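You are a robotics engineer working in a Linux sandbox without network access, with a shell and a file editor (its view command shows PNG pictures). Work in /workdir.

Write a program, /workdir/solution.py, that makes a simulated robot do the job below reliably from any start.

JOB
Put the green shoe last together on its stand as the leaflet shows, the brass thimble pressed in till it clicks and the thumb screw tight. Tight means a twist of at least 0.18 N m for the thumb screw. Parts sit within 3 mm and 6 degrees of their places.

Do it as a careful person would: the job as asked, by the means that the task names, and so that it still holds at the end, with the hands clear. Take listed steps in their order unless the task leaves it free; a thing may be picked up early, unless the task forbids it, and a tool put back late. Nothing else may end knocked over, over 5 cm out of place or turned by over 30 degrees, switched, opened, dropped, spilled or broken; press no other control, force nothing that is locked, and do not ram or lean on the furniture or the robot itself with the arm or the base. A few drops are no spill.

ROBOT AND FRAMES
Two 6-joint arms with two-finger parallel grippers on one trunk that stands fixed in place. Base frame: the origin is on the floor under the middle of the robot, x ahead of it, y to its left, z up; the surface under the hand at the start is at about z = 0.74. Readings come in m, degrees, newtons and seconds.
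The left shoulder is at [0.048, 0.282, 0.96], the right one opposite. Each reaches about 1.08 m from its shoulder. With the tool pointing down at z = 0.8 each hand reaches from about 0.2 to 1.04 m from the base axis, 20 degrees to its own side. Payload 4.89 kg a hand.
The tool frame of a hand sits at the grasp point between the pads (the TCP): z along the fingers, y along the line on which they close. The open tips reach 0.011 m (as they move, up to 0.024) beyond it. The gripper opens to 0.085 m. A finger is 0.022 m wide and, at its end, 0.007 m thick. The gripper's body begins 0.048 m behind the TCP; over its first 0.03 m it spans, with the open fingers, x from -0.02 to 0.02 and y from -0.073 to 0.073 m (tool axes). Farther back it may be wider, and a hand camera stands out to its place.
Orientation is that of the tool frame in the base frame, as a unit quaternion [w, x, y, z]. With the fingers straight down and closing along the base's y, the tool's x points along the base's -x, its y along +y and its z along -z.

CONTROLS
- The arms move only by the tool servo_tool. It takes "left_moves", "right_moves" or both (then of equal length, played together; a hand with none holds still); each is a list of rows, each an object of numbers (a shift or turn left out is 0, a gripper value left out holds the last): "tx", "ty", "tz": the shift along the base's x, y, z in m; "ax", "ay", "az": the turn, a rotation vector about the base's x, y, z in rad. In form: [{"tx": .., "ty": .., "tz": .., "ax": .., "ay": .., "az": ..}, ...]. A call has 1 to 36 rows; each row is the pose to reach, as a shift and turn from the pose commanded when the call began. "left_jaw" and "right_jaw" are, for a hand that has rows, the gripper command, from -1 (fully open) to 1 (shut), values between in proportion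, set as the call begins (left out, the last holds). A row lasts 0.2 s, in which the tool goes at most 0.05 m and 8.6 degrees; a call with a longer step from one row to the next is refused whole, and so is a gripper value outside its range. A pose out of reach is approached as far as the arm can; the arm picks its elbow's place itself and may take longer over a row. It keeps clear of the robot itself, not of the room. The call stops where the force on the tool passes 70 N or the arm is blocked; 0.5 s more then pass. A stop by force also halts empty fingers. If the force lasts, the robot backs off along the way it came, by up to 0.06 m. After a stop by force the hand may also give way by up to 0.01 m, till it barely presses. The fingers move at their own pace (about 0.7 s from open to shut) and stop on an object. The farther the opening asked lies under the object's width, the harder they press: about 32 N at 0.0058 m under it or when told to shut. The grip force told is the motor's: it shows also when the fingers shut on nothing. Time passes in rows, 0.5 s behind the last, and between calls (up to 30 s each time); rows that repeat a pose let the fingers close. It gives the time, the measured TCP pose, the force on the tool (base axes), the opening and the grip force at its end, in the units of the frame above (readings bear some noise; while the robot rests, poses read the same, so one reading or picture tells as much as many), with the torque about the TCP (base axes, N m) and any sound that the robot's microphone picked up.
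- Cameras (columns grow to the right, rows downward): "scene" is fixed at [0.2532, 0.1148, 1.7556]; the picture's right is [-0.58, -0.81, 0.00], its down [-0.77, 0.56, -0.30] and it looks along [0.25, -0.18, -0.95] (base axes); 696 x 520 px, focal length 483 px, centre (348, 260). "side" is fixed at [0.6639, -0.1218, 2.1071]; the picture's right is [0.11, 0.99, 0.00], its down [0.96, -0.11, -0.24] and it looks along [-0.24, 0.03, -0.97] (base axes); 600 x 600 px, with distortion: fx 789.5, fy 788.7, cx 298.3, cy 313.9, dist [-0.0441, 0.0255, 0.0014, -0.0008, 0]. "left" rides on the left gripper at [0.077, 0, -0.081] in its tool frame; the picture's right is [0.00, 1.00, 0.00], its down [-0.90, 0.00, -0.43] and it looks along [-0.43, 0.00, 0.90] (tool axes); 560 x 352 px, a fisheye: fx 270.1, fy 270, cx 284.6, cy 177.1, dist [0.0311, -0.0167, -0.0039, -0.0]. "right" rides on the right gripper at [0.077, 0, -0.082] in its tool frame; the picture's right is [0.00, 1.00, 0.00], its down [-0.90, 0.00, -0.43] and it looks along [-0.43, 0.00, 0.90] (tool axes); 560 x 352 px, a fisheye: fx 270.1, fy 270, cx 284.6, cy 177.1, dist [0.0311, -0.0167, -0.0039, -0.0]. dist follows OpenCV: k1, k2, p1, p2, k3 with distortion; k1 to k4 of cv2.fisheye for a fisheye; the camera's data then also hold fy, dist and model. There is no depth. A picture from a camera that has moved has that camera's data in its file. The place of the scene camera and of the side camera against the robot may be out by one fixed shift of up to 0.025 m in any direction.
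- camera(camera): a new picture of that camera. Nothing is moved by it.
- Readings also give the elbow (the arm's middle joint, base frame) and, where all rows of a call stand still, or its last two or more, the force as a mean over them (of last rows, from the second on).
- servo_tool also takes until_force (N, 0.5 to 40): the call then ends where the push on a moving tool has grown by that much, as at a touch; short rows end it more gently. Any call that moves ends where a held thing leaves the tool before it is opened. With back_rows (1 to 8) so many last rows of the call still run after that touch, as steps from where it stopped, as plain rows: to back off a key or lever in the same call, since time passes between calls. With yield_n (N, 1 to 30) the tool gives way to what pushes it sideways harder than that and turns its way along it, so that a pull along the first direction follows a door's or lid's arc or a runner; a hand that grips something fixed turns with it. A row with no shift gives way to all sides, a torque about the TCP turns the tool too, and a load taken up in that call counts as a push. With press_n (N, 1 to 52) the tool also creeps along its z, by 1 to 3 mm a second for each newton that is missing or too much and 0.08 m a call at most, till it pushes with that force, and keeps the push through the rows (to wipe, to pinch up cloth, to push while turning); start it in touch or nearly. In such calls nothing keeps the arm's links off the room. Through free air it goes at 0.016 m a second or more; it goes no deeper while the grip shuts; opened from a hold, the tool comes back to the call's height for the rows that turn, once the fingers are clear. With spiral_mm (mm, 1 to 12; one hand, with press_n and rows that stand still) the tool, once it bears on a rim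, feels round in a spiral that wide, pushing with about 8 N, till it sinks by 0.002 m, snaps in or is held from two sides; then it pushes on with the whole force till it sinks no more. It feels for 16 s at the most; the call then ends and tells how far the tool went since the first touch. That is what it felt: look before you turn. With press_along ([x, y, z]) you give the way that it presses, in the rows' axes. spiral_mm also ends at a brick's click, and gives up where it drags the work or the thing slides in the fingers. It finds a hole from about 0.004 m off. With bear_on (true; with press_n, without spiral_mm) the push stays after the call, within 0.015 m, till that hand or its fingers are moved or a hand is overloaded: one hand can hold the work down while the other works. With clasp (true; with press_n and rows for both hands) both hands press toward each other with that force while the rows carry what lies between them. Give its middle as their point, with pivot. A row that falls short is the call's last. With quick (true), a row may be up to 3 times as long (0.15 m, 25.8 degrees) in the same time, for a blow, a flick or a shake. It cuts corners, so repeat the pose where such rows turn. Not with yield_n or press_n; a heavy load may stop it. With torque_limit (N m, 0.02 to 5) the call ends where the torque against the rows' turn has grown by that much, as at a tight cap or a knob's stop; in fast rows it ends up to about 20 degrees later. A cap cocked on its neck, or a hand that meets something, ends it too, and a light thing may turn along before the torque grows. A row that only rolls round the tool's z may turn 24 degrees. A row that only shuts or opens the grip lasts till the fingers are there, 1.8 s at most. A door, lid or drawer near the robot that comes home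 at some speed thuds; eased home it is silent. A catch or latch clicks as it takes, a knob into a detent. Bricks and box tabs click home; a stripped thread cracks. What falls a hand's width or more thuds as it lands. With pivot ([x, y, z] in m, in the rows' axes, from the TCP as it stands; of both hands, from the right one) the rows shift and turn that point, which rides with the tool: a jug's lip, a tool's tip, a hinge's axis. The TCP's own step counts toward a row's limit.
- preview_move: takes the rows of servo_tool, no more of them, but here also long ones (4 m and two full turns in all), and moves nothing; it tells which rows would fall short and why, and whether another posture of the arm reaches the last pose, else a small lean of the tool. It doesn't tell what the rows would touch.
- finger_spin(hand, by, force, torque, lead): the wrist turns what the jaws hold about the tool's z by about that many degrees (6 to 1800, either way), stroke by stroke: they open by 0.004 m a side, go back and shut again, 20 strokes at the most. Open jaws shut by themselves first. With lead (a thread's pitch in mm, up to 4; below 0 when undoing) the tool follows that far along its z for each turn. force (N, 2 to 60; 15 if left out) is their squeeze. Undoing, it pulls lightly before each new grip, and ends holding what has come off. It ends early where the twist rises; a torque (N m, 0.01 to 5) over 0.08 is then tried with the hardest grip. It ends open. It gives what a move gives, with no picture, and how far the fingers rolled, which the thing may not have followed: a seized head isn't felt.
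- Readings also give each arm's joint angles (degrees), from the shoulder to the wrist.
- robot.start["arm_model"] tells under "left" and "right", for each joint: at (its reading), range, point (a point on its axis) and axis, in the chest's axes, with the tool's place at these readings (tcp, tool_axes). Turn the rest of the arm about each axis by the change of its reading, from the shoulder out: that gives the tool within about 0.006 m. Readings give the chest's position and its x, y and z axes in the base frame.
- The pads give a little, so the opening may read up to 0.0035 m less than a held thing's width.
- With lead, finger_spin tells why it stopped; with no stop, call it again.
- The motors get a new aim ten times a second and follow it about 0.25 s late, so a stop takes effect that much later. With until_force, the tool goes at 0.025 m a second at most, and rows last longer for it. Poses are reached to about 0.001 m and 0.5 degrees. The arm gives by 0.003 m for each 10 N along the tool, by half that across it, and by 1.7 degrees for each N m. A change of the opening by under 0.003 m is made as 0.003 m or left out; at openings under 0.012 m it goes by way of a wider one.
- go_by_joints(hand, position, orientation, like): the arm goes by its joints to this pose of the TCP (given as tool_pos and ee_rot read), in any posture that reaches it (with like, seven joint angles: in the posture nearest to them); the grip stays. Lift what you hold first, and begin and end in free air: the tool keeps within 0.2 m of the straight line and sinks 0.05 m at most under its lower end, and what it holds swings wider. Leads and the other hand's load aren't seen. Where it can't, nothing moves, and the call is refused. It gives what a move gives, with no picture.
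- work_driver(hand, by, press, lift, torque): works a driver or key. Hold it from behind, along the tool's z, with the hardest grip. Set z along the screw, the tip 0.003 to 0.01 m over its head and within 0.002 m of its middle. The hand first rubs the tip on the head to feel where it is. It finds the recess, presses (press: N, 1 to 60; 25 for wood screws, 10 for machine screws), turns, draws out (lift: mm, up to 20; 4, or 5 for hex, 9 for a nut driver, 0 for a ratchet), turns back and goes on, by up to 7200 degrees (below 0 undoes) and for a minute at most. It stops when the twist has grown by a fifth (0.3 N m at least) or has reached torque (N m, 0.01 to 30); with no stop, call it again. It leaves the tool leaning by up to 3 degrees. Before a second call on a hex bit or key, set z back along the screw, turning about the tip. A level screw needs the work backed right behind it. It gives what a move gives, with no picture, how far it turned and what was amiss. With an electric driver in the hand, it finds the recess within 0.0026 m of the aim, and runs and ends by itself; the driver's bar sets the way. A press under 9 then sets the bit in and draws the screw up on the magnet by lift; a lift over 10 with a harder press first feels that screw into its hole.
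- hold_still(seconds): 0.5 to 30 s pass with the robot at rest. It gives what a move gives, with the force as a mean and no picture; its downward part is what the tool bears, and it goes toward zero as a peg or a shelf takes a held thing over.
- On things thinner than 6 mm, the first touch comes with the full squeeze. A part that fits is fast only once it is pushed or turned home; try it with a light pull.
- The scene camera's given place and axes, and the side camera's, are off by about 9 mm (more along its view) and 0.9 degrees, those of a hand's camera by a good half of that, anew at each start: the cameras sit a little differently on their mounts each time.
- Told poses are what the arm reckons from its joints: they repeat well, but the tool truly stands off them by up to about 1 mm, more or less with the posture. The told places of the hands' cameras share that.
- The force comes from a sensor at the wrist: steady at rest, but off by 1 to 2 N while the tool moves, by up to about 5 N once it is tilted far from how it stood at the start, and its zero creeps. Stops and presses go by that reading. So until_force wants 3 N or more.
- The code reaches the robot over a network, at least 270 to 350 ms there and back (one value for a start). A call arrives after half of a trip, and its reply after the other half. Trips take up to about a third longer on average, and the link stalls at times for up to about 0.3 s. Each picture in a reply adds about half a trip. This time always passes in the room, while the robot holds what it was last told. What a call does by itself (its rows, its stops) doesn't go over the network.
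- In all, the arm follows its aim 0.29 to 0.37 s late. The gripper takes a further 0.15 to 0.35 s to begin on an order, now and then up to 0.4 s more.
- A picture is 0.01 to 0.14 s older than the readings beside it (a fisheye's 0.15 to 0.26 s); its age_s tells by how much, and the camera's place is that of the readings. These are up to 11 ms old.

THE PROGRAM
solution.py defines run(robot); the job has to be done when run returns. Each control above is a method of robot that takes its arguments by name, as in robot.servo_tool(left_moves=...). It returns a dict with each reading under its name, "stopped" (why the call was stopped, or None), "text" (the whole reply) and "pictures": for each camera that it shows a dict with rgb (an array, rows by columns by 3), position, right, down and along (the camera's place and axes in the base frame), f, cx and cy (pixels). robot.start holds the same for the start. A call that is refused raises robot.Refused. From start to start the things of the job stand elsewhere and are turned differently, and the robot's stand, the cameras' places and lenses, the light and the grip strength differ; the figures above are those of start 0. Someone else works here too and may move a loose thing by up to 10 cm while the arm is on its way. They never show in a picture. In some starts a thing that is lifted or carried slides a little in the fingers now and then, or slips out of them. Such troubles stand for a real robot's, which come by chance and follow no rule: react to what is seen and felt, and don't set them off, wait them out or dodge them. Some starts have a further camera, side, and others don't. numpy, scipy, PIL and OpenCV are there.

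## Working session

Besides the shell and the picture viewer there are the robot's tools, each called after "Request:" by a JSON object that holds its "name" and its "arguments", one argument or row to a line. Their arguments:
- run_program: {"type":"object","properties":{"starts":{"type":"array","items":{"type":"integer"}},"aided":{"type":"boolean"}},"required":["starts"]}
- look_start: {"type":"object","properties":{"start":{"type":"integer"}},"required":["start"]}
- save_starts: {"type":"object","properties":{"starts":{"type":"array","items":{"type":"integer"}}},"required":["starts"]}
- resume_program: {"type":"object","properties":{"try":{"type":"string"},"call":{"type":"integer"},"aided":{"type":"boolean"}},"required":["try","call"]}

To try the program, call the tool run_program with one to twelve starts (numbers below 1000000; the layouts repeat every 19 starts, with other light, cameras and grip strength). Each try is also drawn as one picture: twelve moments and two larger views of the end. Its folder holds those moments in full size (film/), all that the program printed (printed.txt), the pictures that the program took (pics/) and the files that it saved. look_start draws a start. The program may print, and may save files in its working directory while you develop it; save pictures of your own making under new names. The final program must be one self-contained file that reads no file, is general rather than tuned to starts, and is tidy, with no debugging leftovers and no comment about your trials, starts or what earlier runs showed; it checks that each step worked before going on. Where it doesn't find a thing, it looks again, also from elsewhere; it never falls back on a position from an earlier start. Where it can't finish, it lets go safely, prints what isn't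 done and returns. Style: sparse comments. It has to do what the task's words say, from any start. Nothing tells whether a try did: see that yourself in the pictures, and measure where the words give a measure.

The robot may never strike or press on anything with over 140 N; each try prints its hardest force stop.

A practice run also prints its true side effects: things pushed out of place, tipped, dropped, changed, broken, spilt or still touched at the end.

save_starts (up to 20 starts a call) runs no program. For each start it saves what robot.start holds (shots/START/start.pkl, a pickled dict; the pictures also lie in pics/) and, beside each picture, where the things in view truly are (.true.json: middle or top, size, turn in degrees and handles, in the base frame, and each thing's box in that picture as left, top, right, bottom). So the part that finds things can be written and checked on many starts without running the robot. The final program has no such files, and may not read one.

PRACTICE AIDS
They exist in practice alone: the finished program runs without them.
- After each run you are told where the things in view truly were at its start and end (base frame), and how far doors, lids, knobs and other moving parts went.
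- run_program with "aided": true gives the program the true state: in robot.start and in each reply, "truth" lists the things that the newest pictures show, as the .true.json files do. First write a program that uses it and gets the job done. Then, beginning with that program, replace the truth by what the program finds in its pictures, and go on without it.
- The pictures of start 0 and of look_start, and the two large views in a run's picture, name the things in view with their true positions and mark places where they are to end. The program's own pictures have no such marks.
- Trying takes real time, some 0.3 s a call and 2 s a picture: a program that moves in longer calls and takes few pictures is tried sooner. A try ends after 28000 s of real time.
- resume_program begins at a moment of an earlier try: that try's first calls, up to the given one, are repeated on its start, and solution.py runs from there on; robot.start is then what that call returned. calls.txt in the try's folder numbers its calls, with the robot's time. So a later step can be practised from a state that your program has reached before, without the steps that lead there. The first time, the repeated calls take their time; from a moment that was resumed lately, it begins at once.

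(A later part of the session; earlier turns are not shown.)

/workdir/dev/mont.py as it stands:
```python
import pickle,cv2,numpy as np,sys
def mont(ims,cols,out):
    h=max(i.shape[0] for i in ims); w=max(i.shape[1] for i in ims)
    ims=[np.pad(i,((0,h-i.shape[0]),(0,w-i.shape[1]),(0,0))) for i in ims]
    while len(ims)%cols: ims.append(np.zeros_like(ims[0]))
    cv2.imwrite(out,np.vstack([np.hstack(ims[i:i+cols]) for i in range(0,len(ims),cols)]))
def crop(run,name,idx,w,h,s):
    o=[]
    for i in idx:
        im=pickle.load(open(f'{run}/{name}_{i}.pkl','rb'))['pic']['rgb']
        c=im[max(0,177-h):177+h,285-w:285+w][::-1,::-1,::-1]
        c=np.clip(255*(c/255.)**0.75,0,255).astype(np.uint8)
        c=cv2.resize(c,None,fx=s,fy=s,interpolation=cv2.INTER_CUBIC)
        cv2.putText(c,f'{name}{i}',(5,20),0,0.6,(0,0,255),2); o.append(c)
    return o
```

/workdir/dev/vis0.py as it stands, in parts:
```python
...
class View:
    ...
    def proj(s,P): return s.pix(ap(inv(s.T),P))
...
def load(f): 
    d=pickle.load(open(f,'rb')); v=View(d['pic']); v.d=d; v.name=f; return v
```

Request:
{"name": "run_program", "arguments": {
  "starts": [0],
  "aided": true
}}

```text
start 0: the program ran to its end; ended at 164 s after 76 calls; force stops 0; side effects: none; picture: runs/007_start0/film.png
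truly, at the start (base frame, m): last stand middle [0.543, -0.076, 0.757], turned 170.0 degrees; last forepart middle [0.394, -0.321, 0.762], turned 54.0 degrees; last heel middle [0.381, 0.085, 0.77], turned 62.0 degrees; instep block middle [0.343, 0.189, 0.753], turned -136.0 degrees; last thimble middle [0.33, -0.127, 0.749], turned -171.0 degrees; thumb screw middle [0.482, 0.125, 0.749], turned -180.0 degrees; toe cap middle [0.582, 0.33, 0.757], turned -90.0 degrees; side panel middle [0.507, 0.286, 0.757], turned -90.0 degrees; overlay board middle [0.495, 0.33, 0.748], turned -90.0 degrees; side panel middle [0.507, 0.374, 0.757], turned 90.0 degrees; eyestay middle [0.45, 0.33, 0.757], turned 0.0 degrees; eyestay middle [0.4, 0.33, 0.757], turned 0.0 degrees; leaflet middle [0.763, -0.048, 0.873], turned -93.0 degrees; leaflet middle [0.784, 0.57, 0.873], turned -90.0 degrees; stitching pallet middle [0.49, 0.57, 0.752], turned -90.0 degrees; parts block middle [0.38, -0.04, 0.761], turned -90.0 degrees
truly, at the end (base frame, m): last stand middle [0.543, -0.076, 0.757], turned 170.0 degrees; last forepart middle [0.539, -0.115, 0.78], turned 171.0 degrees; last heel middle [0.33, 0.113, 0.77], turned 63.0 degrees; instep block middle [0.542, -0.074, 0.804], turned 170.0 degrees; last thimble middle [0.33, -0.127, 0.749], turned -171.0 degrees; thumb screw middle [0.482, 0.125, 0.749], turned -180.0 degrees; parts block middle [0.38, -0.04, 0.761], turned -90.0 degrees; leaflet middle [0.763, -0.048, 0.873], turned -93.0 degrees; clamp button middle [0.33, 0.51, 0.746], turned -90.0 degrees; stitching pallet middle [0.49, 0.57, 0.752], turned -90.0 degrees; side panel middle [0.507, 0.374, 0.757], turned 90.0 degrees; eyestay middle [0.4, 0.33, 0.757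], turned 0.0 degrees; eyestay middle [0.45, 0.33, 0.757], turned 0.0 degrees; side panel middle [0.507, 0.286, 0.757], turned -90.0 degrees; overlay board middle [0.495, 0.33, 0.748], turned -90.0 degrees; toe cap middle [0.582, 0.33, 0.757], turned -90.0 degrees
the tool changed by as much as was asked; the commanded pose now lies on the row's line, as far along as the tool got"]
down [0.4411, -0.3486, 0.7697] F [-0.4, 0.0, 0.2] M [-0.01, -0.05, 0.01] gap 0.0749 0.0 []
shut [0.4412, -0.3485, 0.7699] F [0.0, 0.3, 0.8] M [0.0, 0.04, -0.03] gap 0.0554 31.4 []
lift [0.4414, -0.3472, 0.7896] F [0.2, 0.0, -2.5] M [-0.06, -0.06, -0.01] gap 0.0554 31.8 []
over [0.5419, -0.0619, 0.8295] F [0.0, 0.0, -2.5] M [0.11, -0.01, 0.02] gap 0.0554 31.9 []
STOP stopped in row 24 (right hand): the force on the tool changed by as much as was asked; the commanded pose now lies on the row's line, as far along as the tool got
placed want [ 0.5415 -0.0615  0.7893] [0.5415, -0.0609, 0.7883] F [0.2, -0.4, -1.5] M [0.1, -0.01, 0.02] gap 0.0554 31.4 ["stopped in row 24 (right hand): the force on the tool changed by as much as was asked; the commanded pose now lies on the row's line, as far along as the tool got"]
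open [0.5416, -0.0608, 0.7886] F [0.1, -0.1, 0.3] M [0.01, 0.02, 0.01] gap 0.0683 0.0 []
down [0.3805, 0.0855, 0.7817] F [-0.2, 0.2, 0.5] M [-0.02, -0.03, 0.01] gap 0.0764 0.0 []
shut [0.3798, 0.086, 0.7819] F [-0.5, 0.0, 0.4] M [0.0, -0.07, 0.02] gap 0.0 25.2 []
lift [0.3806, 0.0855, 0.8013] F [-0.2, 0.0, -0.5] M [0.01, -0.04, 0.0] gap 0.0 26.3 []
over [0.5542, -0.0129, 0.841] F [-0.1, 0.0, 0.8] M [0.01, -0.01, 0.03] gap 0.0 25.9 []
placed want [ 0.5541 -0.013   0.8011] [0.5543, -0.0126, 0.7972] F [-0.1, -0.2, 0.3] M [0.03, -0.02, 0.01] gap 0.0 25.7 []
open [0.5542, -0.0126, 0.7972] F [-0.2, -0.1, 0.2] M [0.0, -0.04, 0.02] gap 0.0686 0.0 []
down [0.3356, 0.1911, 0.7637] F [-0.1, 0.1, 0.2] M [-0.01, -0.02, 0.02] gap 0.0686 0.1 []
shut [0.3356, 0.1912, 0.7639] F [-0.2, 0.4, 0.3] M [-0.07, -0.01, 0.01] gap 0.0456 31.8 []
lift [0.336, 0.1917, 0.7836] F [-0.3, 0.0, -0.7] M [0.0, -0.03, -0.01] gap 0.0456 31.5 []
over [0.5411, -0.0673, 0.8566] F [-0.4, -0.1, -0.2] M [0.01, -0.05, 0.02] gap 0.0456 31.3 []
STOP stopped in row 24 (right hand): the force on the tool changed by as much as was asked; the commanded pose now lies on the row's line, as far along as the tool got
placed want [ 0.5409 -0.0675  0.8161] [0.5411, -0.0671, 0.815] F [-0.2, 0.1, 1.3] M [-0.05, -0.07, 0.03] gap 0.0456 32.1 ["stopped in row 24 (right hand): the force on the tool changed by as much as was asked; the commanded pose now lies on the row's line, as far along as the tool got"]
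open [0.5411, -0.0671, 0.815] F [-0.3, 0.1, 0.5] M [-0.01, -0.03, 0.03] gap 0.0612 0.1 []
```

```bash
cd /workdir; grep -E "^touch" runs/007_start0/printed.txt | cut -c1-130; python -c "
import pickle,sys
sys.path.insert(0,'dev')
from mont import mont
ims=[pickle.load(open(f'runs/007_start0/{p}_{n}.pkl','rb'))['pic']['rgb'][...,::-1] for p in ('forepart','block') for n in ['hover','shut','lift','over','placed','after']]
mont(ims,3,'view/a.png')
"
```

```text
touch 0.085 pred 0.7500 [0.55, -0.4504, 0.7507] F [0.2, 0.1, 0.4] M [-0.04, 0.01, 0.02] gap 0.085 0.1 ["stopped in row 28 (right h
touch 0.07 pred 0.7555 [0.5502, -0.4501, 0.7562] F [-0.2, -0.2, 0.6] M [0.03, -0.04, 0.01] gap 0.0706 0.4 ["stopped in row 21 (rig
touch 0.05 pred 0.7604 [0.5499, -0.4498, 0.7606] F [-0.1, -0.1, 0.8] M [0.02, -0.04, 0.02] gap 0.0503 0.6 ["stopped in row 17 (rig
touch 0.025 pred 0.7635 [0.5501, -0.4499, 0.7635] F [0.2, -0.3, 0.4] M [0.04, 0.02, 0.01] gap 0.0254 0.1 ["stopped in row 14 (righ
touch 0.0 pred 0.7638 [0.5498, -0.4498, 0.7636] F [0.5, 0.0, 0.6] M [0.0, 0.03, 0.0] gap 0.0 23.2 ["stopped in row 3 (right hand):
```

View /workdir/view/a.png

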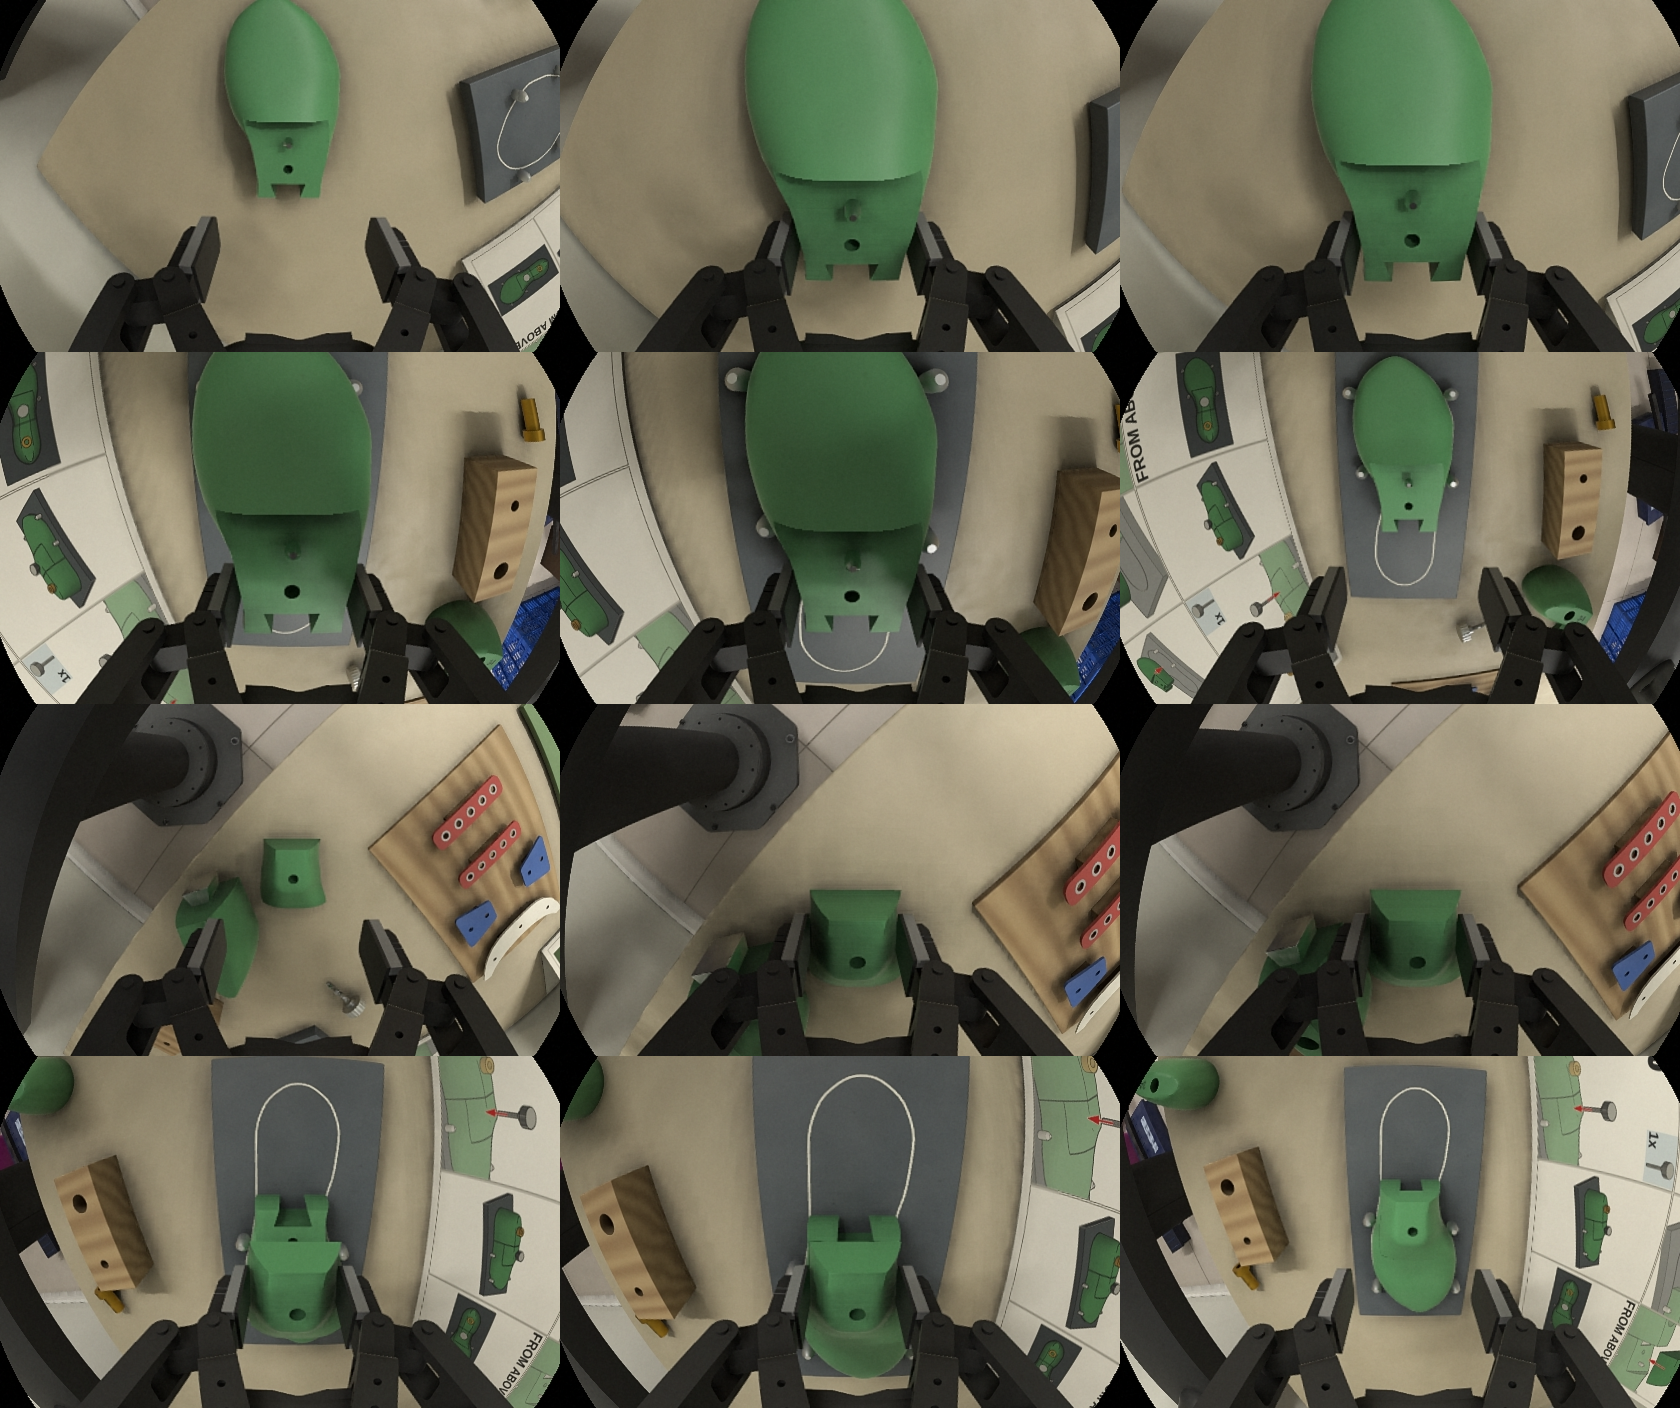

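```bash
cd /workdir; python - <<'E'
import sys; sys.path.insert(0,'dev')
from vis0 import *
from mont import mont
ims=[]
for s in range(19,26):
    for n,full in (('thimble','last thimble'),('screw','thumb screw')):
        for i in (0,1):
            v=load(f'runs/006_start{s}/{n}_{i}.pkl'); c=[t for t in v.d['truth'] if t['name']==full]
            u=v.proj(np.array(c[0]['centre'])).astype(int) if c else (280,170)
            im=np.pad(v.rgb,((60,60),(60,60),(0,0)))[u[1]:u[1]+110,u[0]+5:u[0]+115,::-1]
            ims.append(cv2.resize(im,None,fx=2,fy=2,interpolation=cv2.INTER_CUBIC))
mont(ims,8,'view/a.png')
E
```

```text
(no output)
```

View /workdir/view/a.png

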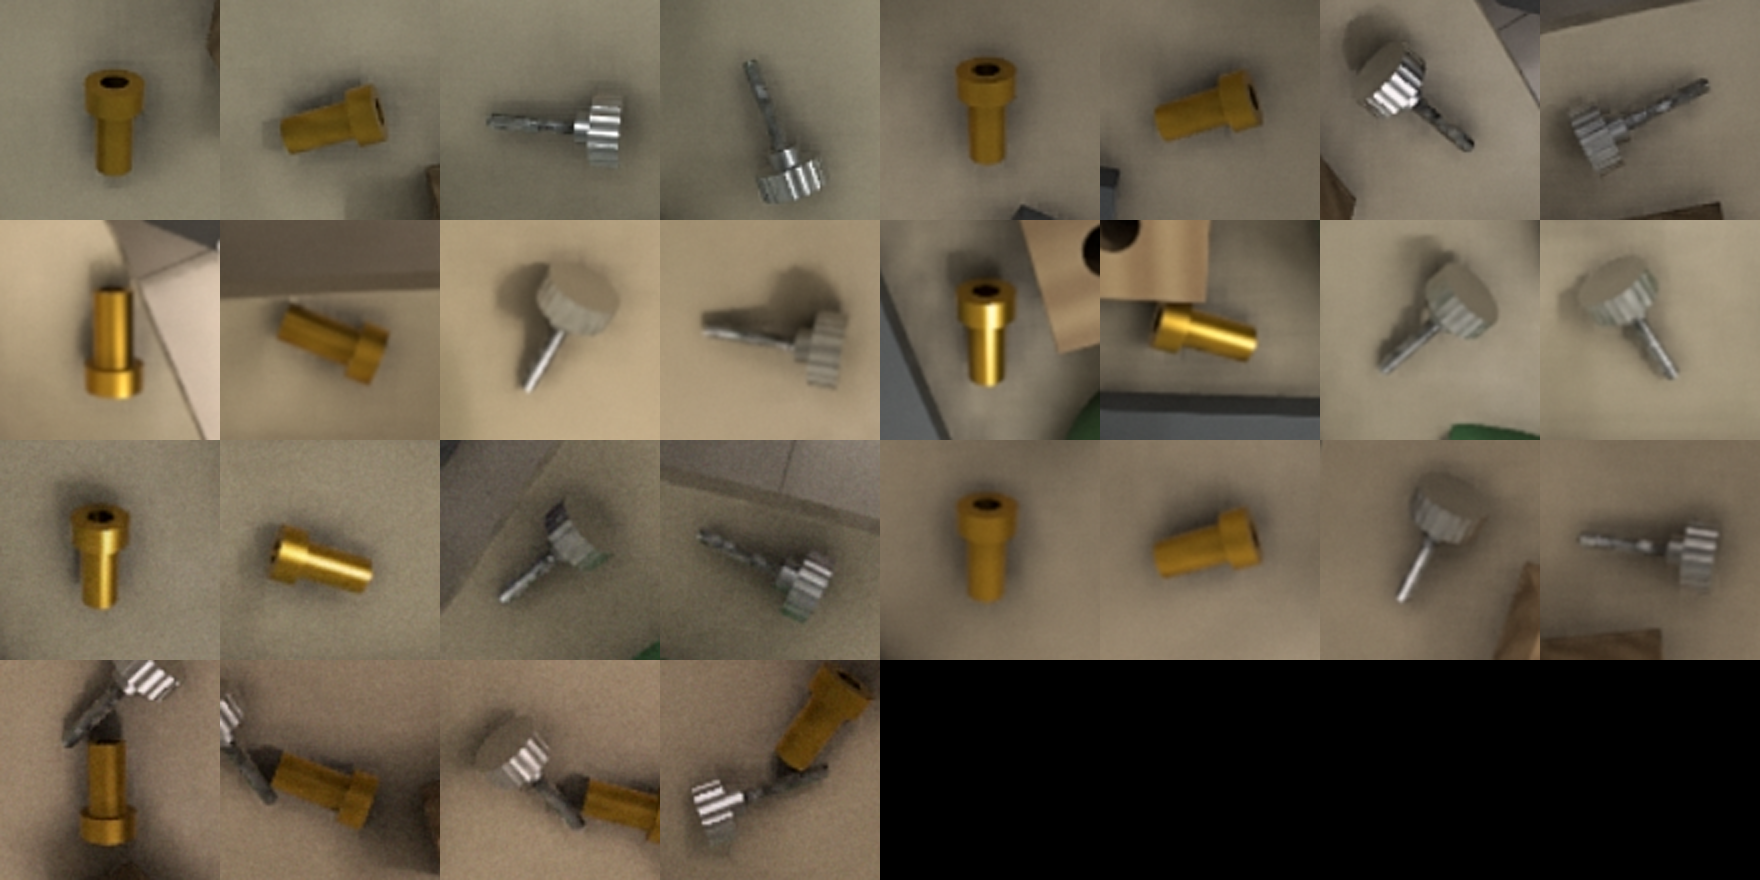

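```bash
cd /workdir; python - <<'E'
import sys; sys.path.insert(0,'dev')
from vis0 import *
from mont import mont
ims=[]
for s in range(19,26):
    names=['screw_0','screw_1']
    vs=[load(f'runs/006_start{s}/survey_{i}.pkl') for i in range(6)]
    c=np.array([t for t in load(f'runs/006_start{s}/screw_0.pkl').d['truth'] if t['name']=='thumb screw'][0]['centre'])
    o=np.argsort([np.linalg.norm(v.T[:2,3]-c[:2]) for v in vs])
    for v,h in [(load(f'runs/006_start{s}/{n}.pkl'),55) for n in names]+[(vs[o[0]],28)]:
        u=v.proj(c).astype(int)
        f=cv2.GaussianBlur(v.rgb.astype(np.float32),(0,0),0.8)
        f=np.pad(f,((h,h),(h,h),(0,0)),mode='edge')[u[1]:u[1]+2*h,u[0]:u[0]+2*h]
        t=np.median(f.reshape(-1,3),0); g=f/t; L=np.log(g+0.1)
        b=L[...,2]-0.6*L[...,0]-0.4*L[...,1]
        lum=np.log(g.mean(2)+0.1); tex=np.abs(lum-cv2.GaussianBlur(lum,(0,0),1.5)); tex=cv2.GaussianBlur(tex,(0,0),1.5)
        for im in (np.clip(g*128,0,255)[...,::-1],np.repeat(np.clip(100+b*900,0,255)[...,None],3,2),np.repeat(np.clip(tex*3000,0,255)[...,None],3,2)):
            ims.append(cv2.resize(im.astype(np.uint8),(170,170),interpolation=cv2.INTER_CUBIC))
mont(ims,9,'view/a.png')
E
```

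```text
(no output)
```

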